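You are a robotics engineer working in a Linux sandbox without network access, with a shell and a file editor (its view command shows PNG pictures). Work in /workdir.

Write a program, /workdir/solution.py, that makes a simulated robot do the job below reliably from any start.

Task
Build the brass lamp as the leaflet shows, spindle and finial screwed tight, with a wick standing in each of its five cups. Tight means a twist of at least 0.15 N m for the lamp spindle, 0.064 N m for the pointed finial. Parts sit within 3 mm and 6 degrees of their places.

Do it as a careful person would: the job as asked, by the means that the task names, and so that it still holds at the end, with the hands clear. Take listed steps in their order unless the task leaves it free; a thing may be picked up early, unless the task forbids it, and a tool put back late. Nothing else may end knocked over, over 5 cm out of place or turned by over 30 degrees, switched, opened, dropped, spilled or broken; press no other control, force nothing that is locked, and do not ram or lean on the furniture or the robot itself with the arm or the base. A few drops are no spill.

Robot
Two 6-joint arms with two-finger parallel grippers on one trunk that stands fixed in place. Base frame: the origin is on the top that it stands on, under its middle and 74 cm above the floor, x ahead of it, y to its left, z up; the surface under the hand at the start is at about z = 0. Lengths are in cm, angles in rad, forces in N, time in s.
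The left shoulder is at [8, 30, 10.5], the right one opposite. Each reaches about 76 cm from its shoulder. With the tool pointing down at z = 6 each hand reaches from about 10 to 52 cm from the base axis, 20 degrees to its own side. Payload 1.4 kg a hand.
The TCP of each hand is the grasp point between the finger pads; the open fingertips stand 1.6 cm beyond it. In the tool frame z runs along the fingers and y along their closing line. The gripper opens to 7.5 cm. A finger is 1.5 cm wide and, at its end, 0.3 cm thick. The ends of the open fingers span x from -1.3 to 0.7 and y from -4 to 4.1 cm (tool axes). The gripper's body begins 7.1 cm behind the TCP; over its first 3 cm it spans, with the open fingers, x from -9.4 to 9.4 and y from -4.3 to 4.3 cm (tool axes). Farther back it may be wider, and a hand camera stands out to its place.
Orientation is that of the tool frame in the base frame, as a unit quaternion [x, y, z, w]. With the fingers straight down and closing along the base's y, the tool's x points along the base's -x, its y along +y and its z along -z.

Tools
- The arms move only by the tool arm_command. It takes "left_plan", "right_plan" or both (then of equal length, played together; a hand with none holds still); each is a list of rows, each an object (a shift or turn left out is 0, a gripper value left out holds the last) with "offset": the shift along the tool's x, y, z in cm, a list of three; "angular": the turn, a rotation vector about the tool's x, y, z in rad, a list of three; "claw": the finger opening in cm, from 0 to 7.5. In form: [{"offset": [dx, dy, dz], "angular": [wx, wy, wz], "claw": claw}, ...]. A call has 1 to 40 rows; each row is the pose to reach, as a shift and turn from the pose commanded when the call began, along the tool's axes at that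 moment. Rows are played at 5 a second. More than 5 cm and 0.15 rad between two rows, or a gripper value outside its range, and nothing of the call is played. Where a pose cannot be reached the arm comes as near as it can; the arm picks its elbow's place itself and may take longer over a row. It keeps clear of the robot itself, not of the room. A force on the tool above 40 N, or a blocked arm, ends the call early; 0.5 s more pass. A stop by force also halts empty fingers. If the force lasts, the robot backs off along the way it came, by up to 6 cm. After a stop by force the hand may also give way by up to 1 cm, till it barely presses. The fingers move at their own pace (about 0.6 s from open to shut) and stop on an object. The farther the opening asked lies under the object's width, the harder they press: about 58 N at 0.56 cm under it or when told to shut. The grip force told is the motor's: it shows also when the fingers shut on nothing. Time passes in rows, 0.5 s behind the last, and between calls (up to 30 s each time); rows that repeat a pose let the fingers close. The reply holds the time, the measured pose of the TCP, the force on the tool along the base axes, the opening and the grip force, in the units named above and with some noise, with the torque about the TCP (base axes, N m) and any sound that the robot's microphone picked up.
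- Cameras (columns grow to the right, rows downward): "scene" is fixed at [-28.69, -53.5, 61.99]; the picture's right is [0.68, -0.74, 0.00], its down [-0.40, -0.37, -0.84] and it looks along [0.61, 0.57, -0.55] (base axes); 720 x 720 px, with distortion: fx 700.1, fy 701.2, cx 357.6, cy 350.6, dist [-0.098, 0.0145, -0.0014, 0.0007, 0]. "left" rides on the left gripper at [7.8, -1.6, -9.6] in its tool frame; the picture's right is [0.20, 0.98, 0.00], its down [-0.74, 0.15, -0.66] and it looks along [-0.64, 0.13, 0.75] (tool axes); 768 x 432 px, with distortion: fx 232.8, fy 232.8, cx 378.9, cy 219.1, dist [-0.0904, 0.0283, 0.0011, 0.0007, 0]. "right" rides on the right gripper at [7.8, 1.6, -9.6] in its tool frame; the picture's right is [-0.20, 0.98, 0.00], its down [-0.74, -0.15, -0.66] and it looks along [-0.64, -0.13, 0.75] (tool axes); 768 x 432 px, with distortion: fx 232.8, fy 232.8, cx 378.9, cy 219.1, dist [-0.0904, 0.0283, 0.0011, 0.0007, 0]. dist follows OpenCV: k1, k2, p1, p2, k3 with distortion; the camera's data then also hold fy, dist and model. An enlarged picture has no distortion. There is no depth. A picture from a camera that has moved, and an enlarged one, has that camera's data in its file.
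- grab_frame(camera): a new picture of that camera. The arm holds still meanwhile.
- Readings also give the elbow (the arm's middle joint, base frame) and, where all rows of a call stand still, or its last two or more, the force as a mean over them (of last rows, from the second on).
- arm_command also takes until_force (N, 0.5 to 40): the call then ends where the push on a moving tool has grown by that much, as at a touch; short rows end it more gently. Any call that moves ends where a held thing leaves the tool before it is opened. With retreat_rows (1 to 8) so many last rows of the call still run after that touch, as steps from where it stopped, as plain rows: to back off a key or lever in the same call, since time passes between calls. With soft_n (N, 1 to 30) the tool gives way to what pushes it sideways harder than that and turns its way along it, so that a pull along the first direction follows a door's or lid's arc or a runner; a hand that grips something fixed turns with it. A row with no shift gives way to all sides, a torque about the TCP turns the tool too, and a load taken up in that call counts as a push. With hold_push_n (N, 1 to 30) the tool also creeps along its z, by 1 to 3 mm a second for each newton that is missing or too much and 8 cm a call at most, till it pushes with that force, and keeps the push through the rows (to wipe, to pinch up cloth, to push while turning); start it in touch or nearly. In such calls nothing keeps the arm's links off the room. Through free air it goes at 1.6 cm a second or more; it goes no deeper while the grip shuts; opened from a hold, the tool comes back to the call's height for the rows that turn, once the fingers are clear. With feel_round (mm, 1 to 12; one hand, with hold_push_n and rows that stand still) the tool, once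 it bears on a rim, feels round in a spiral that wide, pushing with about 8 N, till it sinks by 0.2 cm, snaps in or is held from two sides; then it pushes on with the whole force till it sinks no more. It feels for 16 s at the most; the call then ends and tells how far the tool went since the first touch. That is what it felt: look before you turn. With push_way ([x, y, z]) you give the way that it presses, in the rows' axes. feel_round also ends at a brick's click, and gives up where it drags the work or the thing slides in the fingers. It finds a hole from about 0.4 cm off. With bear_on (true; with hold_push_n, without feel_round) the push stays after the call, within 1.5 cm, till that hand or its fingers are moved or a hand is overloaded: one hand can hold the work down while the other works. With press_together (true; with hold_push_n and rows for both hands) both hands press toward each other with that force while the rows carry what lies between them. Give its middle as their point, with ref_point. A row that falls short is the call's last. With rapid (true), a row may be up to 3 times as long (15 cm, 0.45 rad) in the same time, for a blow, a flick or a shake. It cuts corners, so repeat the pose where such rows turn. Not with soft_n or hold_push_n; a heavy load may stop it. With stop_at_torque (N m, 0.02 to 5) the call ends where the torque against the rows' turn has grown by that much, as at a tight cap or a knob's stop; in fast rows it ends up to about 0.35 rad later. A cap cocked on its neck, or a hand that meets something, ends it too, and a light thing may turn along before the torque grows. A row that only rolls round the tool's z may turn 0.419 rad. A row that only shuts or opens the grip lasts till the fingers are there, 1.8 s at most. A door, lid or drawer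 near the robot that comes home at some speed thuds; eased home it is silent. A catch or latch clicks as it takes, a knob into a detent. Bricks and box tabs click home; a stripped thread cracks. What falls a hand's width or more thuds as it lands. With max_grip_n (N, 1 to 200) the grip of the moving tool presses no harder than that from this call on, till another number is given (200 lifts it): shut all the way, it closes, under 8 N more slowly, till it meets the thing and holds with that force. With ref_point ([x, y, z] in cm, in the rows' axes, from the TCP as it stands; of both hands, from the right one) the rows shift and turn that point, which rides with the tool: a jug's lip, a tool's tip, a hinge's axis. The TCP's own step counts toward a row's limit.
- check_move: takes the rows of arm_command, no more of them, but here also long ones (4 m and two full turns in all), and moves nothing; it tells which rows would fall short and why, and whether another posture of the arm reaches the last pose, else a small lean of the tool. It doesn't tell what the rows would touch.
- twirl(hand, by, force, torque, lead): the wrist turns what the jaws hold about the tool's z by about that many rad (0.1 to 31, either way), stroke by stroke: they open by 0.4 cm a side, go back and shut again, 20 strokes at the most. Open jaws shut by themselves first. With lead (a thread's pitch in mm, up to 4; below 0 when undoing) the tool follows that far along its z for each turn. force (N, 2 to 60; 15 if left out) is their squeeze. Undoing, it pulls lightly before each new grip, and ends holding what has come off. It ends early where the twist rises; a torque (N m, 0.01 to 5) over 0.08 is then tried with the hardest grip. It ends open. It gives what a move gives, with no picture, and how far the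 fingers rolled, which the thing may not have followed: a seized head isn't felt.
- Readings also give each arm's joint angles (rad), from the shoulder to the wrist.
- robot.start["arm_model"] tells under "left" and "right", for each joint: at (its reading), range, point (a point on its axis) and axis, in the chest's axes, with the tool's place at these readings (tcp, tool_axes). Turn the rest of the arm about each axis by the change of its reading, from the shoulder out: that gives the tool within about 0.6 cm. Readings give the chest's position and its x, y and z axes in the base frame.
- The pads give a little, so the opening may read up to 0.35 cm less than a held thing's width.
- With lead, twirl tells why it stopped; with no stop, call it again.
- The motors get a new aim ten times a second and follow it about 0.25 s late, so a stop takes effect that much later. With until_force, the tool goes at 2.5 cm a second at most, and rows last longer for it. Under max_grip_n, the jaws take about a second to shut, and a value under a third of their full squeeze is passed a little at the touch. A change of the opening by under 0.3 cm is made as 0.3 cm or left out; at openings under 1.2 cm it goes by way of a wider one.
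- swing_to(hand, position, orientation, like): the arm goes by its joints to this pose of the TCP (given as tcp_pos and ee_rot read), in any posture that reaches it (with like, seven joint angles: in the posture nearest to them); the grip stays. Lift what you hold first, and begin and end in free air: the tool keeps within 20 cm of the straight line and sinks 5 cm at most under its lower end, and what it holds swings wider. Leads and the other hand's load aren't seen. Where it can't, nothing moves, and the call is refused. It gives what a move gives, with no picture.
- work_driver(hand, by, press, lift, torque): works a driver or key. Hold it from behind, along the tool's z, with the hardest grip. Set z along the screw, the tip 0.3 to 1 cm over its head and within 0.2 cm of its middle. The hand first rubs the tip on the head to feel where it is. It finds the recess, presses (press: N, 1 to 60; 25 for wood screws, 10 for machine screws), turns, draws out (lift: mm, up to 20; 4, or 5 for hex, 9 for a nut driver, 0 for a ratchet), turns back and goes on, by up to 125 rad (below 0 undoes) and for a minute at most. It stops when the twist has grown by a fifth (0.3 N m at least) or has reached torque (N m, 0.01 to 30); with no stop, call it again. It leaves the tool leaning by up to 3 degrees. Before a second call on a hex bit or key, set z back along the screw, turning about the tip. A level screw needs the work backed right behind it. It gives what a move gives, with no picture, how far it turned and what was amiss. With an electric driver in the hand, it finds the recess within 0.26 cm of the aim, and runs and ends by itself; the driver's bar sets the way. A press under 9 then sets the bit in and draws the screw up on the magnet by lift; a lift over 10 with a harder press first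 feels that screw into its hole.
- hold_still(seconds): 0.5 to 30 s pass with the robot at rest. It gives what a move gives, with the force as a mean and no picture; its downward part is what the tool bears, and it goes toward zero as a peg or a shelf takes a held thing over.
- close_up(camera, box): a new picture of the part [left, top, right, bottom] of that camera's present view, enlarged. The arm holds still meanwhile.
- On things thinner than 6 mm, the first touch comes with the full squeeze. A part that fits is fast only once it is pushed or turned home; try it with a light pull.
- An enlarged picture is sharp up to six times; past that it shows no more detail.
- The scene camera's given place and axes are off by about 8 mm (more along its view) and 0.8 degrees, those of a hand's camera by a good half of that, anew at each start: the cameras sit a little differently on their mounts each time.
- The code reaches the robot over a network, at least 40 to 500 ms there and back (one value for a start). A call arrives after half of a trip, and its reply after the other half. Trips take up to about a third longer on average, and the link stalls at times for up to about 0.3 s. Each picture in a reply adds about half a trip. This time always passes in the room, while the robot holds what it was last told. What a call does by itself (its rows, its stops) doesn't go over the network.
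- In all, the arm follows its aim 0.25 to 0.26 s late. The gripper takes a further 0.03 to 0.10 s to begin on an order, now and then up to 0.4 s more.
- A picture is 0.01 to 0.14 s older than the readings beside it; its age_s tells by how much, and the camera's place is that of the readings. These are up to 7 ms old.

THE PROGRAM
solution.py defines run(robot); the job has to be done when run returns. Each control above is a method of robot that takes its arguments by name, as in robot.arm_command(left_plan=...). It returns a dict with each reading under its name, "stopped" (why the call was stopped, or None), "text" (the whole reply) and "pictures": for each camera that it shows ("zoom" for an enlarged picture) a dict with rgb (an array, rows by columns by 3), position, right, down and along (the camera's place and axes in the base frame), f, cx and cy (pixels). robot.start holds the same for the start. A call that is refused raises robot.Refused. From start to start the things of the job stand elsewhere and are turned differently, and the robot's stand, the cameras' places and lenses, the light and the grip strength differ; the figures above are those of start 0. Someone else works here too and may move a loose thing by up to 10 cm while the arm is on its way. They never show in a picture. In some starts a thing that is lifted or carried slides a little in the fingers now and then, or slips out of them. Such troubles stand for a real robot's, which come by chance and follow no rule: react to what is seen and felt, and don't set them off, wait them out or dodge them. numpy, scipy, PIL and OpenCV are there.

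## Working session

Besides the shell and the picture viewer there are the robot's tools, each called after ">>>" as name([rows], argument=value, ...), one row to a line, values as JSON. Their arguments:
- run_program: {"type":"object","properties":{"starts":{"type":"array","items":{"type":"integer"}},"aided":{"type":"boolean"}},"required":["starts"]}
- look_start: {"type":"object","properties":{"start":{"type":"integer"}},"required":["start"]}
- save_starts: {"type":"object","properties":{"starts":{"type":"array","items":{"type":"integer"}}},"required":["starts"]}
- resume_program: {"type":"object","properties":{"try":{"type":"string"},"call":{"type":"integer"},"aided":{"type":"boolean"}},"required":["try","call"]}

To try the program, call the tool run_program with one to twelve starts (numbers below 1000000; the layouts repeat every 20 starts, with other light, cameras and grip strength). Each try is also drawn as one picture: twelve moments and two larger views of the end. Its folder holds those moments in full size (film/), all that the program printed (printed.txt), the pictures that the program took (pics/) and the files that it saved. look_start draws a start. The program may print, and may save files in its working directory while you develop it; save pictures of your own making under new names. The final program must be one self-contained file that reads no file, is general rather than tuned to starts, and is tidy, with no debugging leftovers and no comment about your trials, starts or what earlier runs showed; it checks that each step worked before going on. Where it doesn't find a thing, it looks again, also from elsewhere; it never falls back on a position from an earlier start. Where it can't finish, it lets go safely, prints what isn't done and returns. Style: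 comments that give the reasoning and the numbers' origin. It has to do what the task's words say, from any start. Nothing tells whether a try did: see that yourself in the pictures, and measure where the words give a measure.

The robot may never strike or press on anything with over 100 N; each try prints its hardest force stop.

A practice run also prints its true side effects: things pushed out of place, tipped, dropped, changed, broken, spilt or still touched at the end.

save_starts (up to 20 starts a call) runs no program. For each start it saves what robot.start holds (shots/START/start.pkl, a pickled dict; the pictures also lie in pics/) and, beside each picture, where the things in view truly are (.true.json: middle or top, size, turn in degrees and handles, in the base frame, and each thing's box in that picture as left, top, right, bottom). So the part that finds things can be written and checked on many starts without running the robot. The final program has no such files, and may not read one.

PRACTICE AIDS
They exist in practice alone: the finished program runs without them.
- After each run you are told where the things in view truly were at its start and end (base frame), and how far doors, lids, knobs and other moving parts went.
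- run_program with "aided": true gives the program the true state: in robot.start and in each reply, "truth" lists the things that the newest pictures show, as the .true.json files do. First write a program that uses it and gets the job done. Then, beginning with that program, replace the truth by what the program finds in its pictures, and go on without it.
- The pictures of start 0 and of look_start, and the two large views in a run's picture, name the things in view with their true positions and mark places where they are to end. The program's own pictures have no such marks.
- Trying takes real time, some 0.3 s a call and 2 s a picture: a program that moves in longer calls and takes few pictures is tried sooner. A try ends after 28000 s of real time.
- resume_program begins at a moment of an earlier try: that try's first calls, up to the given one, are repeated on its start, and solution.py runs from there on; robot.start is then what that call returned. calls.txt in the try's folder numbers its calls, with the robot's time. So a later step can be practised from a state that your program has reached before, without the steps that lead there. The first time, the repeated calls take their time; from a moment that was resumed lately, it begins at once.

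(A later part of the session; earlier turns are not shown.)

```bash
cd /workdir; cat src/00_head.py src/10_vision.py
```

```text
import copy
import functools
import itertools

import cv2
import numpy as np
from scipy.optimize import linear_sum_assignment
from scipy.spatial import ConvexHull
from scipy.spatial.distance import cdist
from scipy.spatial.transform import Rotation

# --------------------------------------------------------------------------- small geometry
UP = np.array([0.0, 0.0, 1.0])


def rot(vector):
    return cv2.Rodrigues(np.asarray(vector, float))[0]


def rotvec(matrix):
    return Rotation.from_matrix(matrix).as_rotvec()


def norm(v):
    return float(np.linalg.norm(v))


def frame(p=(0, 0, 0), R=None):
    T = np.eye(4)
    T[:3, 3] = p
    if R is not None:
        T[:3, :3] = R
    return T


def inverse(T):
    return frame(-T[:3, :3].T @ T[:3, 3], T[:3, :3].T)


def apply(T, points):
    return np.asarray(points, float) @ T[:3, :3].T + T[:3, 3]


def nudge(x):
    """The frame of a small shift x[:3] and turn x[3:]."""
    return frame(x[:3], rot(x[3:6]))


def shifted(T, shift):
    return frame(T[:3, 3] + shift, T[:3, :3])


def turned(T, vector, about):
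    """T turned by a rotation vector of the base frame about a point."""
    R = rot(vector)
    return frame(about + R @ (T[:3, 3] - about), R @ T[:3, :3])


def lean(T):
    """Degrees between a frame's z and the vertical."""
    return float(np.degrees(np.arccos(np.clip(T[2, 2], -1, 1))))


# --------------------------------------------------------------------------- shapes and pictures
class Shape:
    """A union of convex solids, with the weights of log(R, G, B) that make it stand out from its
    surroundings (None for a mirror-like thing, whose edges may have either sign)."""

    def __init__(self, solids, tint):
        self.solids = [np.asarray(s, float) for s in solids]
        self.tint = None if tint is None else np.array(tint, np.float32)
        self.points = np.vstack(self.solids)
        self.radius = float(np.hypot(self.points[:, 0], self.points[:, 1]).max())
        self.height = float(self.points[:, 2].max())
        self.middle = (self.points.min(0) + self.points.max(0)) / 2
        self.bound = float(np.linalg.norm(self.points - self.middle, axis=1).max())
        self.faces = None

    def hides(self, eye, points, grow=0.07):
        """Which of the points (own frame) lie behind or in the shape, grown a little, as seen from eye."""
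        ways = points - eye
        nearest = np.clip(ways @ (self.middle - eye) / (ways ** 2).sum(1), 0, 1)
        near = np.linalg.norm(eye + nearest[:, None] * ways - self.middle, axis=1) < self.bound + grow
        hidden = np.zeros(len(points), bool)
        if near.any():
            if self.faces is None:
                self.faces = [np.unique(ConvexHull(s).equations.round(4), axis=0) for s in self.solids]
            for faces in self.faces:
                rate = ways[near] @ faces[:, :3].T + 1e-12
                crossing = (grow - faces[:, 3] - faces[:, :3] @ eye) / rate
                enters, leaves = np.where(rate < 0, crossing, 0).max(1), np.where(rate > 0, crossing, 1).min(1)
                hidden[near] |= np.maximum(enters, 0) < np.minimum(leaves, 1)
        return hidden


def lathe(profile, sides=48, at=(0.0, 0.0)):
    """The convex solids of a turned part from its (radius, height) profile, bottom to top."""
    a = np.arange(sides) * 2 * np.pi / sides
    rings = [np.c_[at[0] + r * np.cos(a), at[1] + r * np.sin(a), np.full(sides, z)] for r, z in profile]
    solids, first = [], 0
    for i in range(1, len(profile)):
        if i + 1 < len(profile):
            u, v = np.subtract(profile[i], profile[i - 1]), np.subtract(profile[i + 1], profile[i])
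            if u[0] * v[1] - u[1] * v[0] >= 0:  # still convex here
                continue
        if profile[i][1] > profile[first][1]:
            solids.append(np.vstack(rings[first:i + 1]))
        first = i
    return solids


class View:
    """A picture with its lens and the pose of its camera."""

    def __init__(self, picture, pose):
        self.smooth = cv2.GaussianBlur(np.ascontiguousarray(picture["rgb"][:, :, :3], np.float32), (0, 0), 0.7)
        self.size = np.array(self.smooth.shape[1::-1])
        self.f = np.array([picture["f"], picture.get("fy", picture["f"])], float)
        self.c = np.array([picture["cx"], picture["cy"]], float) - 0.5  # a pixel's middle lies at its index + 0.5
        self.dist = np.array(picture.get("dist", np.zeros(5)), float)
        self.pose = pose
        self.blinds = []  # (shape, its pose in the camera's frame) of what may hide other things
        self.plain = 0.0  # the weight of edges that lack a thing's tint

    def trusting(self):
        """The view for things whose places are known well enough to trust any edge there: at a grazing
        angle brass mirrors without any tint."""
        view = copy.copy(self)
        view.plain = 0.3
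        return view

    def contrast(self, drop, tint):
        """The strength of an edge across which log(R, G, B) drops by so much, from inside to outside."""
        size = np.linalg.norm(drop, axis=-1)
        return 0.7 * size if tint is None else np.maximum(drop @ tint, 0) + self.plain * size

    def pixels(self, xy):
        k1, k2, p1, p2, k3 = self.dist
        x, y = xy[..., 0], xy[..., 1]
        r2 = x * x + y * y
        k = 1 + r2 * (k1 + r2 * (k2 + r2 * k3))
        return np.stack([x * k + 2 * p1 * x * y + p2 * (r2 + 2 * x * x),
                         y * k + p1 * (r2 + 2 * y * y) + 2 * p2 * x * y], -1) * self.f + self.c

    def rays(self, uv):
        K = np.array([[self.f[0], 0, self.c[0]], [0, self.f[1], self.c[1]], [0, 0, 1]])
        xy = cv2.undistortPointsIter(np.asarray(uv, float).reshape(-1, 1, 2), K, self.dist, None, None, (3, 30, 1e-9))
        return np.c_[xy[:, 0], np.ones(len(xy))] @ self.pose[:3, :3].T

    def project(self, points):
        return self.pixels(flatten(apply(inverse(self.pose), points)))

    def holds(self, uv, margin=2):
        return ((uv > margin) & (uv < self.size - 1 - margin)).all(-1)

    def shows(self, seen, blinds, grow=0.07):
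        """Which points, given in the camera's frame, are in the picture and not hidden."""
        xy = flatten(seen)
        keep = (seen[:, 2] > 1) & (np.abs(xy) < 2.2).all(1) & self.holds(self.pixels(xy), 3)
        for blind, pose in blinds:
            if keep.any():
                back = inverse(pose)
                keep[keep] = ~blind.hides(back[:3, 3], apply(back, seen[keep]), grow)
        return keep


def flatten(points):
    return points[..., :2] / np.maximum(points[..., 2:], 0.5)


def hull(xy):
    """Indices of a convex hull's corners, and its sides' outward normals and offsets."""
    index = cv2.convexHull((xy * 1000).astype(np.float32), returnPoints=False)[:, 0]
    side = np.roll(xy[index], -1, 0) - xy[index]
    normal = np.c_[side[:, 1], -side[:, 0]] / np.maximum(np.linalg.norm(side, axis=1), 1e-12)[:, None]
    return index, normal, (normal * xy[index]).sum(1)


def outline(shape, in_camera, view, count=160, blinds=()):
    """Evenly spread points of a shape's outline (its own frame) that the view shows, with their
    outward normals in the picture."""
    flats = [flatten(apply(in_camera, s)) for s in shape.solids]
    hulls = [hull(xy) for xy in flats]
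    whole = np.vstack(flats)
    step = max(np.ptp(np.clip(whole, -2, 2), axis=0).sum() * 2 / count, 1.5 / view.f[0])
    points, normals = [], []
    for i, (index, normal, _) in enumerate(hulls):
        ends = shape.solids[i][np.r_[index, index[0]]]
        depth = np.maximum(apply(in_camera, ends)[:, 2], 0.5)
        run = np.r_[0, np.cumsum(np.linalg.norm(np.diff(flats[i][np.r_[index, index[0]]], axis=0), axis=1))]
        s = np.arange(step / 2, run[-1], step)
        k = np.searchsorted(run, s) - 1
        w = (s - run[k]) / (run[k + 1] - run[k])
        w = w * depth[k] / (w * depth[k] + (1 - w) * depth[k + 1])
        p, n = ends[k] + w[:, None] * (ends[k + 1] - ends[k]), normal[k]
        outside = flatten(apply(in_camera, p)) + n * 1.5 / view.f[0]
        keep = np.ones(len(p), bool)
        for j, (_, a, b) in enumerate(hulls):
            if j != i:
                keep &= (outside @ a.T - b).max(1) > 0
        points.append(p[keep])
        normals.append(n[keep])
    points, normals = np.vstack(points), np.vstack(normals)
    others = [(blind, pose) for blind, pose in view.blinds + list(blinds)
              if blind is not shape or norm(pose[:3, 3] - in_camera[:3, 3]) > 2.5]
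    # No edge is to be found before a thing of the same colour either, so those rays are drawn out.
    alike = [(blind, pose) for blind, pose in others if shape.tint is not None and np.array_equal(blind.tint, shape.tint)]
    seen = apply(in_camera, points)
    keep = view.shows(seen, [pair for pair in others if not any(pair is same for same in alike)])
    keep[keep] = view.shows(3 * seen[keep], alike)
    return points[keep], normals[keep]


def edge_strength(view, tint, xy, normals, reach):
    """Across each outline point, one pixel apart out to reach: colours and strength of edge."""
    steps = np.arange(-reach - 3, reach + 4) / view.f[0]
    along = np.c_[-normals[:, 1], normals[:, 0]] / view.f[0]
    colours = 0
    for side in (-1, 0, 1):
        uv = view.pixels((xy + side * along)[:, None] + normals[:, None] * steps[:, None]).astype(np.float32)
        colours = colours + cv2.remap(view.smooth, uv[..., 0], uv[..., 1], cv2.INTER_LINEAR, borderMode=cv2.BORDER_REPLICATE) / 3
    logs = np.log(colours + 12)  # the 12 keeps the grain of dark places down
    drop = (logs[:, 1:-5] + logs[:, 2:-4] - logs[:, 4:-2] - logs[:, 5:-1]) / 2
    return colours, view.contrast(drop, tint)


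def find_edges(view, tint, xy, normals, reach):
    """How far out along each normal (pixels) the edge lies, and how clear it is (0 to 1)."""
    colours, strength = edge_strength(view, tint, xy, normals, reach)
    offsets = np.arange(-reach, reach + 1)
    rows = np.arange(len(xy))[:, None]
    peak = np.argmax(np.sqrt(strength) * (1 - 0.5 * (offsets / reach) ** 2), 1)
    # The edge lies where the colour is half way from inside to outside; logs would bias it.
    near = colours[rows, peak[:, None] + np.arange(7)]
    change = near[:, 6] - near[:, 0]
    rise = np.maximum((np.diff(near, axis=1) * change[:, None]).sum(2), 0) ** 2 + 1e-9
    offset = offsets[peak] + (rise * (np.arange(6) - 2.5)).sum(1) / rise.sum(1)
    return offset, np.clip((strength[rows[:, 0], peak] - 0.04) / 0.12, 0, 1)


def best_shift(view, shape, in_camera, reach, blinds=()):
    """The turn of the line of sight, up to reach (rad), that lays the outline best on the
    picture's edges. Gives the moved pose and the mean strength of those edges."""
    points, normals = outline(shape, in_camera, view, 120, blinds)
    if len(points) < 8:
        return in_camera, 0.0
    xy = flatten(apply(in_camera, points))
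    step = max(reach / 16, 1 / view.f[0])
    grid = np.arange(-reach, reach + step / 2, step)
    shifts = np.stack(np.meshgrid(grid, grid), -1).reshape(-1, 2)
    logs = np.log(cv2.GaussianBlur(view.smooth, (0, 0), 0.55 * step * view.f[0]) + 12)
    moved = xy + shifts[:, None]
    inner, outer = (view.pixels(moved + side * step * normals).astype(np.float32) for side in (-1, 1))
    drop = (cv2.remap(logs, inner[..., 0], inner[..., 1], cv2.INTER_LINEAR, borderMode=cv2.BORDER_REPLICATE)
            - cv2.remap(logs, outer[..., 0], outer[..., 1], cv2.INTER_LINEAR, borderMode=cv2.BORDER_REPLICATE))
    score = np.tanh(view.contrast(drop, shape.tint) / 0.25).mean(1)
    best = int(np.argmax(score - 0.05 * (shifts ** 2).sum(1) / reach ** 2))
    middle = apply(in_camera, points).mean(0)
    return shifted(in_camera, np.r_[shifts[best], 0] * middle[2]), float(score[best])


class Fit:
    """Moves parameters x until the outlines of shapes lie on the edges in pictures.

    sights: (view, shape) pairs; poses(x): each shape's pose in its camera's frame; spread: how far
    each parameter is expected to lie from prior; reaches: the search width of each round, in pixels.
    Afterwards support tells for each sight which share of its outline has a clear edge close by."""

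    def __init__(self, sights, poses, prior, spread, reaches=(12, 8, 5, 3, 3), x=None, blinds=None, count=160):
        prior, spread = np.array(prior, float), np.array(spread, float)
        x = prior.copy() if x is None else np.array(x, float)
        for reach in reaches:
            now = np.array(poses(x))
            moved = np.array([poses(x + step) for step in np.eye(len(x)) * 1e-5])
            rates = (moved - now)[:, :, :3] / 1e-5
            rows, misses, weights, owners = [], [], [], []
            for k, (view, shape) in enumerate(sights):
                points, normals = outline(shape, now[k], view, count, blinds(x, k) if blinds else ())
                if not len(points):
                    continue
                seen = apply(now[k], points)
                xy = flatten(seen)
                miss, weight = find_edges(view, shape.tint, xy, normals, reach)
                slope = np.c_[normals, -(normals * xy).sum(1)] * view.f[0] / seen[:, 2:]
                rows.append(np.einsum("ni,pij,nj->np", slope, rates[:, k], np.c_[points, np.ones(len(points))], optimize=True))
                misses.append(miss)
                weights.append(weight)
                owners.append(np.full(len(miss), k))
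            if not rows:
                rows, misses, weights, owners = [np.zeros((0, len(x)))], [np.zeros(0)], [np.zeros(0)], [np.zeros(0, int)]
            J, miss, weight, owner = np.vstack(rows), np.hstack(misses), np.hstack(weights), np.hstack(owners)
            step = np.zeros(len(x))
            for width in (1.0, 0.6, 0.4, 0.3):
                scale = max(width * reach, 1.0)
                # Neighbouring points err together, so each counts as if it were good to 2 pixels only.
                w = weight / (1 + ((miss - J @ step) / scale) ** 2) ** 2 / max(2.0, scale) ** 2
                H = (J.T * w) @ J + np.diag(spread ** -2.0)
                step = np.linalg.solve(H, (J.T * w) @ miss + (prior - x) / spread ** 2)
            x = x + step
        left = miss - J @ step
        good = weight * (np.abs(left) < 2.0)
        self.x = x
        self.points = np.bincount(owner, minlength=len(sights))
        self.support = np.bincount(owner, good, len(sights)) / np.maximum(self.points, 1)
        self.share = float(good.sum() / max(len(good), 40))  # of all outlines; a few points prove nothing


def best_fit(fits, enough=0.85):
    """The best supported of several fits. A later one has to be clearly better than an earlier one."""
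    best = None
    for fit in fits:
        if best is None or fit.share > best.share + 0.03:
            best = fit
        if best.share > enough:
            break
    return best


# In an enlarged picture a millimetre is about 10 pixels. The narrow search is the safer where
# things are as expected, the wide one finds them from 4 mm off.
NARROW, WIDE = (20, 14, 10, 7, 5, 4), (40, 28, 18, 12, 8, 5, 4)
```

```bash
cd /workdir; cat src/15_parts.py src/20_arm.py src/25_room.py
```

```text
# --------------------------------------------------------------------------- the parts
# Profiles are (radius, height) in cm, measured from enlarged pictures of the parts.
BRASS = (0, 1, -1)  # brass takes the blue out of whatever it mirrors, even of the red tray
COTTON = (-0.7, 0.3, 0.7)  # less red than tray, wood or brass, even in the hand's shadow
RED = (0.6, -1.2, 0.6)
DARK = (-0.5, -0.5, -0.5)


class Kind(Shape):
    """A part of the lamp. It is gripped where it is width across, with the fingertips tip over its
    underside and squeeze N; the next part comes to rest rise over its underside."""

    def __init__(self, name, solids, width, tip, rise=None, squeeze=50.0, tint=BRASS):
        super().__init__(solids, tint)
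        self.name, self.width, self.tip, self.squeeze = name, width, tip, squeeze
        self.rise = self.height if rise is None else rise
        radii, z = np.hypot(self.points[:, 0], self.points[:, 1]), self.points[:, 2]
        widest = z[radii > self.radius - 0.07]
        self.waist = float(np.clip(0.25 * widest.min() + 0.75 * widest.max(), 0.4, self.height - 0.4))  # gripped when fallen over
        self.centre = UP * np.average(z, weights=radii ** 1.5)  # of mass, roughly
        self.same_both_ways = np.allclose(np.sort(z), np.sort(self.height - z))

    def resting(self, place, axes):
        """The pose, turned by axes, with its centre over a place and its lowest point at that height."""
        return frame(np.r_[(place - axes @ self.centre)[:2], place[2] - (self.points @ axes[2]).min()], axes)

    def leans(self):
        """The angles from upright at which it can lie still: its centre is lower there than within 9 degrees."""
        angles = np.radians(np.arange(-9, 190, 3))
        heights = [apply(self.resting(np.zeros(3), rot([0, a, 0])), self.centre)[2] for a in angles]
        return [angles[k] for k in range(3, len(angles) - 3) if heights[k] == min(heights[k - 3:k + 4])
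                and (angles[k] < 1.6 or not self.same_both_ways)]


CUPS = 5.24 * np.c_[np.cos(np.arange(5) * 0.4 * np.pi), np.sin(np.arange(5) * 0.4 * np.pi)]
CUP_FLOOR, CUP_RIM = 0.65, 1.4
DRIP_DISH = Kind("drip dish", lathe([(1.05, 0), (3.5, 0.3), (4.97, 0.6), (4.98, 0.85)]) + lathe([(1.05, 0), (1.05, 1.6)]), 2.1, 0.7)
BELL = Kind("bell piece", lathe([(2.2, 0), (2.2, 0.4), (1.81, 1.26), (1.05, 1.87), (1.1, 1.87), (1.1, 2.2)]), 2.2, 1.68)
VASE = Kind("vase piece", lathe([(1.05, 0), (1.6, 0.62), (1.63, 1.36), (0.72, 2.71), (1.09, 2.88), (1.09, 3.2)]), 3.25, 0.45)
BALL = Kind("fluted ball", lathe([(0.9, 0), (1.42, 0.4), (1.57, 0.8), (1.57, 1.2), (1.42, 1.6), (0.9, 2.0)]), 3.15, 0.35)
RING = Kind("wide ring", lathe([(1.0, 0), (2.49, 0.23), (2.49, 0.97), (1.0, 1.2)]), 5.0, 0.25)
LOTUS = Kind("lotus piece", lathe([(1.2, 0), (1.2, 0.3), (0.9, 0.58), (1.9, 1.48), (2.05, 2.2)]), 4.1, 1.25)
OIL_DISH = Kind("five-cup oil dish", lathe([(2.3, 0), (4.22, 0.79), (4.23, 1.0)]) + lathe([(1.05, 0), (1.05, 1.4)])
                + [s for cup in CUPS for s in lathe([(0.9, 0.4), (1.2, 0.82), (1.31, CUP_RIM)], 24, cup)], 2.1, 0.62)
SPINDLE = Kind("lamp spindle", lathe([(1.09, 0), (1.24, 0.29), (1.24, 1.74), (0.89, 3.4)]) + lathe([(0.27, 3.0), (0.27, 4.2), (0.2, 4.3)]), 2.5, 0.35, 3.4)
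FINIAL = Kind("pointed finial", lathe([(0.9, 0), (1.24, 0.6), (1.24, 1.6), (0.1, 4.0)]), 2.5, 0.4)
# A wick is soft, and soft things dent from 7 N on.
WICK = Kind("ghee wick", lathe([(0.8, 0), (0.8, 1.15), (0.73, 1.3), (0.26, 1.76), (0.11, 3.0)], 24), 1.6, 0.6, squeeze=4.0, tint=COTTON)
STACK = [DRIP_DISH, BELL, VASE, BALL, RING, LOTUS, OIL_DISH]  # the leaflet's steps 2 to 8
ALL_PARTS = STACK + [SPINDLE, FINIAL] + [WICK] * 5

FOOT = Shape(lathe([(5.6, 0), (5.6, 0.42), (5.1, 0.55), (5.0, 0.93), (3.86, 1.9), (1.9, 2.75), (1.1, 3.2)]), BRASS)
ROD_TOP = 18.4


@functools.cache
def rod(low):
    """The part of the rod that is bare. It mirrors the room, so it has no colour of its own."""
    return Shape(lathe([(0.4, min(low, ROD_TOP - 0.2)), (0.4, ROD_TOP - 0.1), (0.3, ROD_TOP)], 24), None)


TRAY_HALF, TRAY_FLOOR, TRAY_RIM = np.array([11.0, 13.5]), 0.4, 1.2


def tray_shape(corner=1.6):
    a = (np.arange(4)[:, None] + np.linspace(0, 1, 7)).ravel() * np.pi / 2
    middles = np.repeat([(1, 1), (-1, 1), (-1, -1), (1, -1)], 7, 0) * (TRAY_HALF - corner)
    return Shape([np.vstack([np.c_[middles + (corner - inset) * np.c_[np.cos(a), np.sin(a)], np.full(len(a), z)]
                             for inset, z in ((0.35, 0), (0, 0.9), (0.08, 1.1), (0.25, TRAY_RIM))])], RED)


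TRAY = tray_shape()

# A finger's sections in tool axes: z, x of its two edges, y of its two faces beyond half the opening.
FINGER = np.array([(1.6, -0.35, 0.2, 0.03, 0.19), (1.49, -0.41, 0.7, 0.0, 0.28), (-1.18, -2.85, 0.7, 0.07, 0.77),
                   (-3.0, -4.6, 0.7, 0.21, 1.52), (-5.0, -7.65, 0.7, 0.29, 2.38), (-7.1, -9.4, 0.7, 0.3, 3.4)])
FINGERTIP = np.array([(0.7, 0.0, 1.5), (0.2, 0.0, 1.6), (-0.4, 0.0, 1.55)])  # its corners
PAD = np.array([0.05, 0.0, 0.95])  # the point that is laid on a part's axis


def fingers(gap, grow=0.0):
    """The convex solids of both fingers."""
    sections = [np.array([[x0, inner, z], [x1, inner, z], [x1, outer, z], [x0, min(outer, inner + 0.5), z]])
                for z, x0, x1, inner, outer in FINGER]
    solids = [np.vstack(pair) + [0, gap / 2, 0] for pair in zip(sections, sections[1:])]
    solids = [s + grow * np.sign(s - s.mean(0)) for s in solids]
    return solids + [s * [1, -1, 1] for s in solids]


def gripper(gap, grow=0.0):
    """The fingers, and a box round the body behind them."""
    body = [[x, y, z] for x in (-9.4, 0.7) for y in (-gap / 2 - 3.6, gap / 2 + 3.6) for z in (-6.4, -10.0)]
    return Shape(fingers(gap, grow) + [body], DARK)


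class Thing:
    """Something in the room; pose is that of the middle of its underside."""

    def __init__(self, shape, pose):
        self.shape, self.pose = shape, pose

    @property
    def place(self):
        return self.pose[:3, 3]

    @property
    def points(self):
        return apply(self.pose, self.shape.points)

    @property
    def middle(self):
        return apply(self.pose, self.shape.middle)

    @property
    def upright(self):
        return lean(self.pose) < 12
# --------------------------------------------------------------------------- the arms
JOINTS = [0, 1, 3, 4, 5, 6]  # the third of the seven listed joints has no range
DOWN = np.diag([-1.0, 1.0, -1.0])  # the tool pointing down, fingers closing along the base's y


def tool_axes(heading, tilt):
    """The tool leaning out of the vertical by tilt toward heading, its closing line level."""
    return rot([0, 0, heading]) @ rot([0, -tilt, 0]) @ DOWN


def heading_of(T):
    return float(np.arctan2(-T[0, 1], T[1, 1]))


def tilt_of(T):
    return float(np.arctan2(-T[2, 0], -T[2, 2]))


def wrap(angle):
    return (angle + np.pi) % (2 * np.pi) - np.pi


def nearest_rotation(matrix):
    u, _, vt = np.linalg.svd(np.asarray(matrix, float))
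    return u @ vt


def camera_frame(picture):
    return frame(picture["position"], nearest_rotation(np.c_[picture["right"], picture["down"], picture["along"]]))


class Arm:
    """One arm's kinematics. 'Told' poses are those of the readings and commands. The true pose
    differs by fixed errors of the joints, of the base and of the camera's mount (self.errors, found
    from pictures at the start), and by a little sag of each joint under the arm's weight."""

    # Expected size of the errors: joint offsets (the waist's is part of the base's), the camera's
    # shift and turn on its mount, the base's shift and turn, and the share by which the sag differs.
    SPREAD = np.r_[1e-4, [0.04] * 5, [0.35] * 3, [0.007] * 3, [1.0] * 3, [0.02] * 3, 0.5]
    WEIGHTS = np.array([1.4, 1.0, 0.45, 0.4, 0.6]) * 0.098  # links, in N m per cm of lever
    SAG = np.radians([0.0, 0.045, 0.1, 0.3, 1.2, 0.3])  # per N m; fitted to camera poses

    def __init__(self, side, start):
        model = start["arm_model"][side]
        chest = np.array(start["chest position"], float)
        self.side = side
        self.sign = 1.0 if side == "left" else -1.0
        self.at = np.array(model["at"])[JOINTS]
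        self.range = np.array(model["range"])[JOINTS]
        self.range[4] += (0.15, -0.15)  # at the ends of this joint's range the wrist is singular
        self.range[2, 1] = 2.68  # with the elbow folded farther the wrist can meet the shoulder
        self.points = np.array(model["point"])[JOINTS] + chest
        axes = np.array(model["axis"])[JOINTS]
        self.axes = axes / np.linalg.norm(axes, axis=1)[:, None]
        self.home = frame(np.array(model["tcp"]) + chest, nearest_rotation(np.array(model["tool_axes"]).T))
        self.told_mount = inverse(self.home) @ camera_frame(start["pictures"][side])
        self.errors = np.zeros(len(self.SPREAD))
        self.base = np.r_[self.points[0, :2], 0.0]
        self.take(start)
        self.aim = self.home.copy()  # the told pose last commanded
        self.meant = self.at.copy()  # the joint angles that this command was to give
        self.bias = np.zeros(6)  # how far commands lead the joints, to make up for a load

    def take(self, reply):
        side = self.side
        self.told = frame(reply[side + "_tcp_pos"], Rotation.from_quat(reply[side + "_ee_rot"]).as_matrix())
        coarse = np.array(reply[side + "_joint angles"])[JOINTS]  # the pose is told more finely than these
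        fine = self.solve(self.told, coarse)
        self.q = coarse if fine is None else fine
        self.gap = reply[side + "_finger_gap"]
        self.force = np.array(reply.get(side + "_mean force", reply[side + "_force"]))
        self.torque = np.array(reply[side + "_wrist_torque"])

    def chain(self, q):
        """The tool's pose, and each joint's axis and a point on it."""
        R, t, axes, points = np.eye(3), np.zeros(3), [], []
        for axis, point, angle in zip(self.axes, self.points, q - self.at):
            axes.append(R @ axis)
            points.append(R @ point + t)
            step = rot(axis * angle)
            t, R = t + R @ (point - step @ point), R @ step
        return frame(t, R) @ self.home, np.array(axes), np.array(points)

    def solve(self, T, q=None):
        """Joint angles of a told pose, with no regard to their ranges; None if out of reach."""
        if q is None:
            out = T[:3, 3] - 15 * T[:3, 2] - self.base
            q = np.array([np.arctan2(out[1], max(out[0], 3.0)) * self.axes[0, 2], 0.0, 1.7, 0.9, np.pi / 2, 0.0])
        for _ in range(40):
            now, axes, points = self.chain(q)
            error = np.r_[T[:3, 3] - now[:3, 3], 20 * cv2.Rodrigues(T[:3, :3] @ now[:3, :3].T)[0].ravel()]
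            if norm(error) < 2e-3:
                return q
            J = np.c_[np.cross(axes, now[:3, 3] - points), 20 * axes].T
            step = np.linalg.solve(J.T @ J + 0.05 * np.eye(6), J.T @ error)
            q = q + step * min(1.0, 0.5 / np.abs(step).max())
        return None

    def sag(self, q):
        T, axes, p = self.chain(q)
        middles = np.array([(p[1] + p[2]) / 2, (p[2] + p[3]) / 2, p[4], p[5], apply(T, [-4, 0, -10])])
        moments = [self.WEIGHTS[j - 1:] @ (middles[j - 1:] - p[j]) for j in range(1, 6)]
        return self.SAG * np.r_[0, np.sum(axes[1:] * np.cross(moments, -UP), 1)]

    def footing(self, errors):
        return shifted(turned(np.eye(4), errors[15:18], self.base), errors[12:15])

    def true_pose(self, q, errors=None, sag=None):
        errors = self.errors if errors is None else errors
        sag = self.sag(q) if sag is None else sag
        return self.footing(errors) @ self.chain(q + errors[:6] + sag * (1 + errors[18]))[0]

    def joints_for(self, T, near=None):
        """The told joint angles that put the tool truly at T; None if out of reach."""
        q = self.solve(inverse(self.footing(self.errors)) @ T, near)
        return None if q is None else q - self.errors[:6] - self.sag(q) * (1 + self.errors[18])

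    def spare(self, q):
        """The least distance of joint angles to the ends of their ranges. The elbow is straight at 0.3,
        and near there its turning hardly moves the hand, so that distance counts for little."""
        return -1.0 if q is None else min((q - self.range[:, 0]).min(), (self.range[:, 1] - q).min(), (q[2] - 0.3) / 8)

    def mount(self, errors=None):
        return self.told_mount @ nudge((self.errors if errors is None else errors)[6:12])

    @property
    def pose(self):
        return self.true_pose(self.q)

    @property
    def goal(self):
        return self.true_pose(self.meant)

    def bearing(self, point):
        return float(np.arctan2(point[1] - self.base[1], point[0] - self.base[0]))
# --------------------------------------------------------------------------- keeping clear
SPARE = 0.05  # rad that a joint keeps from its end, so that corrections have room
LEVERS = np.array([45.0, 45.0, 40.0, 28.0, 20.0, 12.0])  # cm that the hand moves for a rad of each joint


def hand_balls(arm, gap):
    """Balls (x, y, z, radius) in tool axes that cover the fingers, the body and the camera."""
    balls = []
    for z in (1.55, 0.9, 0.2, -0.5, -1.2, -2.0, -3.0, -4.0, -5.0, -6.0, -7.0):
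        x0, x1, inner, outer = (np.interp(-z, -FINGER[:, 0], FINGER[:, k]) for k in range(1, 5))
        for w in np.linspace(0, 1, int((x1 - x0) / 1.1) + 2):
            for y in (inner, outer * w + min(outer, inner + 0.8) * (1 - w)):
                balls += [(x0 + w * (x1 - x0), side * (gap / 2 + y), z, 0.0) for side in (-1, 1)]
    half = max(4.3, gap / 2 + 3.5)
    balls += [(x, y, -7.4, 1.0) for x in np.linspace(-8.4, -0.3, 8) for y in np.linspace(1 - half, half - 1, 9)]
    balls += [(-4.4, 0, -11.5, 4.2), (-4.4, 0, -15.0, 3.6)]
    lens = arm.told_mount[:3, 3] - 1.2 * arm.told_mount[:3, 2]
    balls += [(*lens, 2.1), (9.0, lens[1], -7.5, 0.5)] + [(x, lens[1], -11.0, 1.2) for x in (1.0, 3.0, 5.0)]
    return np.array(balls)


def link_balls(arm, q):
    """Balls along the upper arm (the first five, from the shoulder on), the forearm and the wrist."""
    p = arm.chain(q + arm.errors[:6])[2] + arm.errors[12:15]
    w = np.linspace(0, 1, 5)[:, None]
    return np.c_[np.vstack([p[1] + w * (p[2] - p[1]), p[2] + w * (p[3] - p[2]), p[4]]), [5.2] + [4.0] * 10]


def arm_solids(arm):
    """Rough solids round an arm's base, upper arm and forearm."""
    p, cube = link_balls(arm, arm.q)[[0, 4, 9], :3], 3.0 * np.array(list(itertools.product((-1, 1), repeat=3)))
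    return lathe([(4.5, 0), (4.5, 13)], 12, arm.base) + [np.vstack([a + cube, b + cube]) for a, b in zip(p, p[1:])]


def moved_balls(T, balls):
    return np.c_[apply(T, balls[:, :3]), balls[:, 3]]


def ball_gap(a, b):
    return float((cdist(a[:, :3], b[:, :3]) - a[:, 3:] - b[:, 3]).min())


class Space:
    """The room as one arm has to reckon with it: upright cylinders round the solids of things, the
    trays, the table, the leaflet (posed at the middle of its lower edge, 42 cm wide and leaning back
    by 20 degrees) and the other arm."""

    def __init__(self, arm, other, low, tall, trays, leaflet, gap, load=None):
        self.arm, self.trays, self.leaflet, self.floor = arm, trays, leaflet, 0.0
        self.hand = hand_balls(arm, gap)
        if load is not None:
            self.hand = np.vstack([self.hand, np.c_[load[::3], np.zeros(len(load[::3]))]])
        self.other = np.vstack([link_balls(other, other.q), moved_balls(other.pose, hand_balls(other, other.gap)[::2])])
        # The arms' bases, and the trunk's post between them.
        columns = [(*a.base[:2], 4.5, 0.0, 13.0) for a in (arm, other)] + [(0.0, 0.0, 7.0, 0.0, 20.0)]
        for thing in low + tall:
            for solid in thing.shape.solids:
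                p = apply(thing.pose, solid)
                middle = (p.min(0) + p.max(0))[:2] / 2
                columns.append((*middle, np.linalg.norm(p[:, :2] - middle, axis=1).max(), p[:, 2].min(), p[:, 2].max()))
        self.columns = np.array(columns)
        self.tall = np.arange(len(columns), 0, -1) <= sum(len(thing.shape.solids) for thing in tall)

    def widened(self, berth, floor=0.0):
        """The same room with the tall things thicker by berth, and with the table raised to floor."""
        space = copy.copy(self)
        space.columns = self.columns + np.outer(self.tall, [0, 0, berth, -min(berth, 0.7), min(berth, 0.7)])
        space.floor = floor
        return space

    def clearance(self, T, q):
        """The least distance from the arm, with its tool at T, to anything."""
        hand, links = moved_balls(T, self.hand), link_balls(self.arm, q)
        balls = np.vstack([hand, links[5:]])
        z, c = balls[:, 2], self.columns
        beside = cdist(balls[:, :2], c[:, :2]) - c[:, 2]
        over = np.maximum(c[:, 3] - z[:, None], z[:, None] - c[:, 4])
        away = np.where((beside > 0) & (over > 0), np.hypot(beside, over), np.maximum(beside, over)).min(1)
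        local = apply(inverse(self.leaflet), balls[:, :3])
        away = np.minimum(np.minimum(away, z - self.floor), np.maximum(0.34 * z - 0.94 * local[:, 0], np.abs(local[:, 1]) - 21.0) - 0.5)
        for tray in self.trays:
            local = apply(inverse(tray.pose), balls[:, :3])
            outside = (np.abs(local[:, :2]) - TRAY_HALF).max(1)
            away = np.minimum(away, np.hypot(np.maximum(outside, 0), z - TRAY_FLOOR))
            away = np.minimum(away, np.hypot(np.maximum(np.abs(outside + 0.4) - 0.4, 0), np.maximum(z - TRAY_RIM, 0)))
        return min(float((away - balls[:, 3]).min()), ball_gap(balls, self.other) - 2.0, ball_gap(hand, links[:5]))

    def least(self, poses, hopeless=-np.inf):
        """The least clearance over tool poses, or the first under hopeless; -1 if the arm cannot take one of them."""
        least, near = np.inf, None
        for T in poses:
            near = self.arm.joints_for(T, near)
            if self.arm.spare(near) < SPARE:
                return -1.0
            least = min(least, self.clearance(T, near))
            if least < hopeless:
                break
        return least

    def routes(self, start, goal, chance, margin=2.0):
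        """Free ways between two sets of joint angles, the plainest first. Going by the joints keeps
        them within their ranges, which a straight line of the tool does not."""
        arm = self.arm
        ends = [arm.true_pose(q) for q in (start, goal)]
        tight = [min(0.8 * self.clearance(T, q), self.clearance(T, q) - 0.1) for T, q in zip(ends, (start, goal))]

        def length(*way):
            return np.linalg.norm(np.diff(way, axis=0) * LEVERS, axis=1).sum()

        def clear(q):
            """Near an end that is itself close to something, less than the margin has to do."""
            T = arm.true_pose(q, sag=0.0)
            return self.clearance(T, q) >= min([margin] + [t + 0.2 * norm(T[:3, 3] - E[:3, 3]) - 0.3 for t, E in zip(tight, ends)])

        def steps(a, b):
            return list(np.linspace(a, b, int(np.abs((b - a) * LEVERS).sum() / 1.5) + 3)[1:])

        def free(a, b):
            along = steps(a, b)
            return all(clear(q) for first in range(7) for q in along[first::7])

        def over(E, spread):
            """A posture somewhere above a pose, turned toward the arm's own direction."""
            p = E[:3, 3] + spread * np.r_[chance.normal(0, 5, 2), chance.uniform(2, 22)]
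            heading = heading_of(E) + chance.uniform(0, 1) * min(spread, 1) * wrap(arm.bearing(p) - heading_of(E))
            q = arm.joints_for(frame(np.minimum(p, [99, 99, 34]), tool_axes(heading, tilt_of(E) + chance.normal(0, 0.15 * spread))))
            return None if q is None else np.clip(q, arm.range[:, 0] + 2 * SPARE, arm.range[:, 1] - 2 * SPARE)

        def shortened(way):
            if len(way) < 3:
                return way
            return way[:1] + shortened(way[next((k for k in range(len(way) - 1, 1, -1) if free(way[0], way[k])), 1):])

        if free(start, goal):
            yield [start, goal]
        firsts, lasts = ([q for q in (over(E, chance.uniform(0.3, 1)) for _ in range(16)) if q is not None] for E in ends)
        firsts, lasts = [q for q in firsts if free(start, q)], [q for q in lasts if free(q, goal)]
        ways = [([start, a, goal], (a, goal)) for a in firsts] + [([start, b, goal], (start, b)) for b in lasts]
        ways += [([start, a, b, goal], (a, b)) for a in firsts for b in lasts]
        for way, untested in sorted(ways, key=lambda way: length(*way[0]))[:60]:
            if free(*untested):
                yield way
        # Last, two trees of free ways grow from the ends toward random postures till they meet.
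        trees = [[start]] + [[start, a] for a in firsts], [[goal]] + [[goal, b] for b in lasts]
        for turn in range(300):
            aim, tips = over(ends[turn % 2], chance.uniform(0.2, 2.5)), []
            for tree in () if aim is None else trees[::1 if turn % 4 < 2 else -1]:
                way = min(tree, key=lambda way: length(way[-1], aim))
                reached = list(itertools.takewhile(clear, steps(way[-1], aim)))
                if len(reached) < 3:
                    break
                met, aim = norm(reached[-1] - aim) < 1e-9, reached[-1]
                tree.append(way + [aim])
                tips.append(tree[-1])
                if met and len(tips) == 2:
                    out, back = tips if tips[0][0] is start else tips[::-1]
                    yield shortened(out + back[-2::-1])
```

```bash
cd /workdir; cat src/30_motion.py src/40_bench.py
```

```text
# --------------------------------------------------------------------------- moving and looking
TURN_SPEED = 0.55  # rad/s; a row may turn by 0.15 rad, and STICK takes up the rest
STICK = np.array([1.0, 1.5, 1.5, 7.5, 8.5, 10.0]) / 1000  # rad by which friction keeps each joint behind its command


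class Trouble(Exception):
    """A step did not work."""


class Stopped(Trouble):
    """A move ended before its goal."""


class LampGone(Stopped):
    """The lamp is not where it was, so no move that was planned is safe."""


def between(A, B, w):
    """The pose a share w of the way from A to B: a straight line, turning evenly about the vertical."""
    turn = wrap(heading_of(B) - heading_of(A))
    rest = rotvec(rot([0, 0, -turn]) @ B[:3, :3] @ A[:3, :3].T)
    return frame(A[:3, 3] + w * (B[:3, 3] - A[:3, 3]), rot([0, 0, w * turn]) @ rot(w * rest) @ A[:3, :3])


def paced(poses, speed):
    """For each row (5 a second) along the given poses, easing in and out: its leg and its share of that."""
    legs = [max(norm(B[:3, 3] - A[:3, 3]) / speed, norm(rotvec(B[:3, :3] @ A[:3, :3].T)) / TURN_SPEED, 1e-6)
            for A, B in zip(poses, poses[1:])]
    ends = np.r_[0, np.cumsum(legs)]
    count = int(np.ceil(ends[-1] * 5)) + (2 if ends[-1] > 0.4 else 0)
    pace = np.minimum(np.minimum(np.arange(1, count + 1), np.arange(count, 0, -1)) / 3, 1)
    for t in np.cumsum(pace) / pace.sum() * ends[-1]:
        k = min(np.searchsorted(ends, t) - 1, len(legs) - 1)
        yield k, (t - ends[k]) / legs[k]


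def spaced(poses, speed):
    return [between(poses[k], poses[k + 1], w) for k, w in paced(poses, speed)]


def line(a, b):
    """Points from a to b, 3 mm apart at most."""
    return list(np.linspace(a, b, int(norm(b - a) / 0.3) + 2)[1:])


class Body:
    """The robot's calls, in true poses."""

    def __init__(self, robot):
        self.robot = robot
        self.left, self.right = Arm("left", robot.start), Arm("right", robot.start)

    def call(self, name, **arguments):
        try:
            reply = getattr(self.robot, name)(**arguments)
        except self.robot.Refused as refusal:
            raise Trouble("the robot refuses %s: %s" % (name, refusal)) from refusal
        if "left_tcp_pos" in reply:
            self.left.take(reply)
            self.right.take(reply)
        return reply

    @staticmethod
    def attempt(step, *arguments):
        """Does a step that the job can go on without. Tells whether it worked."""
        try:
            step(*arguments)
        except LampGone:
            raise
        except Trouble:
            return False
        return True

    def other(self, arm):
        return self.right if arm is self.left else self.left

    @staticmethod
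    def rows(start, told):
        rows, last = [], np.zeros(3)
        for T in told:
            step = inverse(start) @ T
            turn = rotvec(step[:3, :3])
            if norm(turn - last) > 4.0:  # past half a turn the vector has jumped to the other way round
                turn *= 1 - 2 * np.pi / max(norm(turn), 1e-9)
            rows.append({"offset": step[:3, 3].tolist(), "angular": turn.tolist()})
            last = turn
        return rows

    def in_reach(self, arm, postures):
        """Asks the robot whether it can go through these joint angles; it knows its own bulk best."""
        picks = np.unique(np.linspace(0, len(postures) - 1, 40).round().astype(int))
        rows = self.rows(arm.aim, [arm.chain(postures[k])[0] for k in picks])
        return "fall short" not in self.call("check_move", **{arm.side + "_plan": rows})["text"]

    def postures(self, arm, poses, q=None):
        found, q = [], arm.q if q is None else q
        for T in poses:
            q = arm.joints_for(T, q)
            if arm.spare(q) < 0:
                raise Trouble("the %s arm cannot reach %s" % (arm.side, T[:3, 3].round(1)))
            found.append(q)
        return found

    def play(self, arm, postures, **options):
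        """Runs through joint angles, a row each. Each joint's command leads it by what friction takes.
        Once the joints are there that lead is dropped, so that they have no cause to creep on."""
        way, last, commands = np.zeros(6), arm.meant, []
        for q in postures:
            way, last = np.clip(way + (q - last) / 0.002, -1, 1), q
            commands.append(q + arm.bias + way * STICK)
        commands = np.clip(commands + commands[-1:] * 2 + [last + arm.bias], arm.range[:, 0] + 0.01, arm.range[:, 1] - 0.01)
        told = [arm.chain(q)[0] for q in commands]
        while told:
            rows = list(itertools.takewhile(lambda row: norm(row["angular"]) < 2.8, self.rows(arm.aim, told[:40])))
            reply = self.call("arm_command", **{arm.side + "_plan": rows}, **options)
            short = "out of reach" in reply["text"] and norm(arm.told[:3, 3] - told[len(rows) - 1][:3, 3]) > 2.0
            if reply["stopped"] or short:
                arm.aim, arm.meant, arm.bias = arm.told.copy(), arm.q, np.zeros(6)
                raise Stopped(reply["stopped"] or "the %s arm fell short" % arm.side)
            arm.aim, told = told[len(rows) - 1], told[len(rows):]
        arm.meant = last

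    def move(self, arm, *poses, speed=10.0, **options):
        """Straight lines of the tool."""
        self.play(arm, self.postures(arm, spaced([arm.goal] + list(poses), speed)), **options)

    def withdraw(self, arm, *shifts):
        """Shifts the hand along a line of points, as far as its joints go."""
        postures, q = [], arm.q
        for T in spaced([arm.goal] + [shifted(arm.goal, shift) for shift in shifts], 5.0):
            q = arm.joints_for(T, q)
            if arm.spare(q) < 0.01:
                break
            postures.append(q)
        if postures:
            self.play(arm, postures)

    def follow(self, arm, way):
        """Straight lines of the joints. False, with nothing moved, if the robot is in its own way."""
        fine = np.vstack([np.linspace(a, b, 12, endpoint=False) for a, b in zip(way, way[1:])] + [way[-1]])
        postures = [fine[k] + w * (fine[k + 1] - fine[k]) for k, w in paced([arm.chain(q)[0] for q in fine], 20.0)]
        if not self.in_reach(arm, postures):
            return False
        self.play(arm, postures)
        return True

    def correct(self, arm, target, **options):
        """Goes to a pose, making up for what the joints have fallen short so far. For free air only."""
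        arm.bias, arm.meant = np.clip(arm.bias + arm.meant - arm.q, -0.08, 0.08), arm.q
        self.move(arm, target, speed=4.0, **options)

    def steer(self, arm, point, places, make_up=0.0):
        """Takes a point that rides with the tool through places nearby, a row each, by the three big joints
        alone: they repeat to half a millimetre, whereas the wrist's friction is worth two or three.
        make_up: the share of the present miss that is taken to last, and is added to the commands."""
        T, axes, pivots = arm.chain(arm.meant)
        rates, now = np.cross(axes[:3], apply(T, point) - pivots[:3]).T, apply(arm.goal, point)

        def turns(shift):
            return np.r_[np.linalg.solve(rates, shift), 0, 0, 0]
        arm.bias = arm.bias + make_up * turns(now - apply(arm.pose, point))
        self.play(arm, [arm.meant + turns(place - now) for place in places])

    def trim(self, arm, point, place, within=0.08):
        """Steers a point to a place through free air. Each move lands half a millimetre off by chance,
        so the second miss is trusted less than the first."""
        for make_up in (0.8, 0.5):
            if norm(apply(arm.pose, point) - place) > within:
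                self.steer(arm, point, line(apply(arm.goal, point), place), make_up)

    def jaws(self, arm, opening, force=None):
        options = {} if force is None else {"max_grip_n": force}
        return self.call("arm_command", **{arm.side + "_plan": [{"claw": float(opening)}] * 2}, **options)

    def look(self, arm, points=None, margin=0.5):
        """A picture of a hand's camera: the whole, or enlarged round points with a margin in cm."""
        if points is None:
            picture = self.call("grab_frame", camera=arm.side)["pictures"][arm.side]
        else:
            wide = View(self.robot.start["pictures"][arm.side], arm.pose @ arm.mount())
            uv = np.clip(wide.project(points), 0, wide.size)
            pad = margin * wide.f[0] / norm(np.mean(points, 0) - wide.pose[:3, 3])
            # A sixth of the picture is the smallest box that still gains detail.
            half = wide.size / 2 * np.clip(((np.ptp(uv, axis=0) + 2 * pad) / wide.size).max(), 1 / 6, 0.95)
            middle = np.clip((uv.min(0) + uv.max(0)) / 2, half, wide.size - half)
            box = [int(v) for v in np.r_[middle - half, middle + half]]
            picture = self.call("close_up", camera=arm.side, box=box)["pictures"]["zoom"]
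        return self.view(arm, picture)

    def view(self, arm, picture):
        view, other = View(picture, arm.pose @ arm.mount()), self.other(arm)
        view.arm, view.q, view.gap, view.tool = arm, arm.q, arm.gap, arm.pose
        view.enlarged = picture["f"] > 1.02 * self.robot.start["pictures"][arm.side]["f"]
        rest = Shape([apply(other.pose, s) for s in gripper(other.gap, 0.12).solids] + arm_solids(arm) + arm_solids(other), DARK)
        view.blinds = [(gripper(arm.gap), inverse(arm.mount())), (rest, inverse(view.pose))]
        return view
# --------------------------------------------------------------------------- what stands where, and ways round it
def box_points(place, radius, low, high):
    return np.array([[x, y, z] for x in (-radius, radius) for y in (-radius, radius) for z in (low, high)]) + place


def flat(heading):
    return np.array([np.cos(heading), np.sin(heading), 0.0])


class Bench(Body):
    """Keeps what is known of the room, and takes the arms through it."""

    def __init__(self, robot):
        super().__init__(robot)
        self.trays, self.loose, self.built = [], [], []  # built: what is on the lamp, posed in the foot's frame
        self.foot, self.leaflet, self.worker = None, None, None
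        self.astray = False  # the lamp has been moved, and is not found again yet
        self.berth = 0.0  # cm that ways and viewpoints keep off the lamp, beyond their usual margin
        self.looks_left = 90  # looks round the table, enough to go over all of it twice
        self.chance = np.random.default_rng(0)
        self.whim = 0.0  # rad by which the favoured heading is changed, so that a second go differs from the first
        for arm in (self.left, self.right):
            arm.held = None  # a Thing posed in the tool's frame
            arm.watching = False
            arm.rest = frame(arm.base + [20, 8 * arm.sign, 18], tool_axes(-0.6 * arm.sign, 0.45))  # it sees the lamp from there

    def lamp(self):
        return [Thing(FOOT, self.foot), Thing(rod(self.seat()), self.foot)] + [Thing(t.shape, self.foot @ t.pose) for t in self.built]

    def seat(self):
        """The height at which the next part comes to rest on the lamp."""
        return FOOT.height + sum(t.shape.rise for t in self.built if t.shape is not WICK)

    def space(self, arm, gap=None, without=None, loaded=True):
        foot, *tall = self.lamp()
        load = arm.held.points if loaded and arm.held else None
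        return Space(arm, self.other(arm), [t for t in self.loose if t is not without] + [foot], tall,
                     self.trays, self.leaflet, arm.gap if gap is None else gap, load)

    def free_air(self, arm):
        """The room for ways and viewpoints. With their margins they stay over the tallest loose part,
        wherever it may have been put. Things are moved by 10 cm at the most."""
        return self.space(arm).widened(10.0 if self.astray else self.berth, 2.8)

    def lamp_gone(self):
        self.astray = True
        return LampGone("the lamp is not where it was")

    def check_lamp(self):
        """Makes sure that the lamp has not been moved, with the camera that sees more of it."""
        lamp = self.lamp()
        brass = [t for t in lamp if t.shape.tint is not None and t.shape is not WICK]
        things = self.loose + lamp + [Thing(a.held.shape, a.pose @ a.held.pose) for a in (self.left, self.right) if a.held]

        def among_things(view):
            view.blinds += [(t.shape, inverse(view.pose) @ t.pose) for t in things]
            return view

        def shown(arm):
            view = among_things(self.view(arm, self.robot.start["pictures"][arm.side]))
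            return sum(len(outline(t.shape, inverse(view.pose) @ t.pose, view, 60)[0]) for t in brass)
        counts = {} if self.astray else {arm: shown(arm) for arm in (self.left, self.right)}
        arms = sorted((arm for arm in counts if counts[arm] >= 25), key=counts.get, reverse=True)
        for arm in arms:
            view = among_things(self.look(arm))
            fit = Fit([(view, t.shape) for t in brass], lambda x: [inverse(view.pose) @ shifted(t.pose, x) for t in brass],
                      np.zeros(3), [0.5, 0.5, 0.3], (6, 4, 3), count=60)
            self.note("there", arm.side, counts[arm], fit.share, fit.x)
            if fit.share > 0.3 and norm(fit.x) < 1.5:
                return
        if arms:
            raise self.lamp_gone()

    def travel(self, arm, goal, first_call=True):
        """Takes a hand to a pose by a free way. If there is none, an idle other arm makes room."""
        end, other = self.postures(arm, [goal], arm.joints_for(goal))[0], self.other(arm)
        arm.watching = False
        self.check_lamp()
        for way in itertools.islice(self.free_air(arm).routes(arm.meant, end, self.chance), 10):
            if self.follow(arm, way):
                return
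        if first_call and not other.held and norm(other.goal[:3, 3] - other.rest[:3, 3]) > 0.5:
            self.travel(other, other.rest, False)
            return self.travel(arm, goal, False)
        raise Trouble("the %s arm finds no way to %s" % (arm.side, goal[:3, 3].round(1)))

    def park(self, arm):
        if norm(arm.goal[:3, 3] - arm.rest[:3, 3]) > 0.5:
            self.travel(arm, arm.rest)

    def stand_back(self):
        """Parks both arms while the lamp is astray. A hand that is near it first goes up, by a turn of
        the shoulder alone: nothing can have been put over it."""
        for arm in (self.left, self.right):
            space, q = self.free_air(arm), arm.meant.copy()
            while space.clearance(arm.true_pose(q), q) < 2.0 and arm.true_pose(q)[2, 3] < 32 and q[1] > arm.range[1, 0] + 0.2:
                q[1] -= 0.05
            if q[1] != arm.meant[1]:
                self.follow(arm, [arm.meant, q])
        for arm in (self.left, self.right):
            self.park(arm)

    def viewpoints(self, arm, points, distances, heights, wish, keep_from=None, tilts=(0.35, 1.2)):
        """Free poses, best first by wish(pose), from which the camera sees the points past
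        its own fingers. keep_from: balls that the arm is to leave room for."""
        chance, middle, mount, space = self.chance, points.mean(0), arm.mount(), self.free_air(arm)
        lens = View(self.robot.start["pictures"][arm.side], None)
        blinds = [hull(flatten(apply(inverse(mount), solid)))[1:] for solid in gripper(arm.gap, 0.3).solids]
        found = []
        for _ in range(1500):
            way = arm.bearing(middle) + chance.uniform(-1.4, 1.4)
            eye = middle * [1, 1, 0] - chance.uniform(*distances) * flat(way) + chance.uniform(*heights) * UP
            axes = tool_axes(way + chance.uniform(-0.9, 0.9), chance.uniform(*tilts))
            T = frame(eye - axes @ mount[:3, 3], axes)
            seen = apply(inverse(T @ mount), points)
            xy = flatten(seen)
            if seen[:, 2].min() > 5 and np.abs(xy).max() < 1.4 and lens.holds(lens.pixels(xy), 12).all() \
                    and all((xy @ a.T - b).max(1).min() > 0 for a, b in blinds):
                found.append((wish(T), T))
        for _, T in sorted(found, key=lambda pair: -pair[0]):
            q = arm.joints_for(T)
            # Nothing is known of the table far out to the arm's side, and the other side is the other arm's.
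            if arm.spare(q) < 2 * SPARE or space.clearance(T, q) < 2.5 or arm.sign * arm.bearing(T[:3, 3]) > 1.1 or arm.sign * T[1, 3] < -8:
                continue
            if keep_from is None or ball_gap(np.vstack([moved_balls(T, space.hand), link_balls(arm, q)]), keep_from) > 5.0:
                yield T

    def go_to_first(self, arm, poses):
        for T, _ in zip(poses, range(8)):
            try:
                return self.travel(arm, T)
            except Stopped:
                raise
            except Trouble:
                continue
        raise Trouble("the %s arm finds no place to look from" % arm.side)
```

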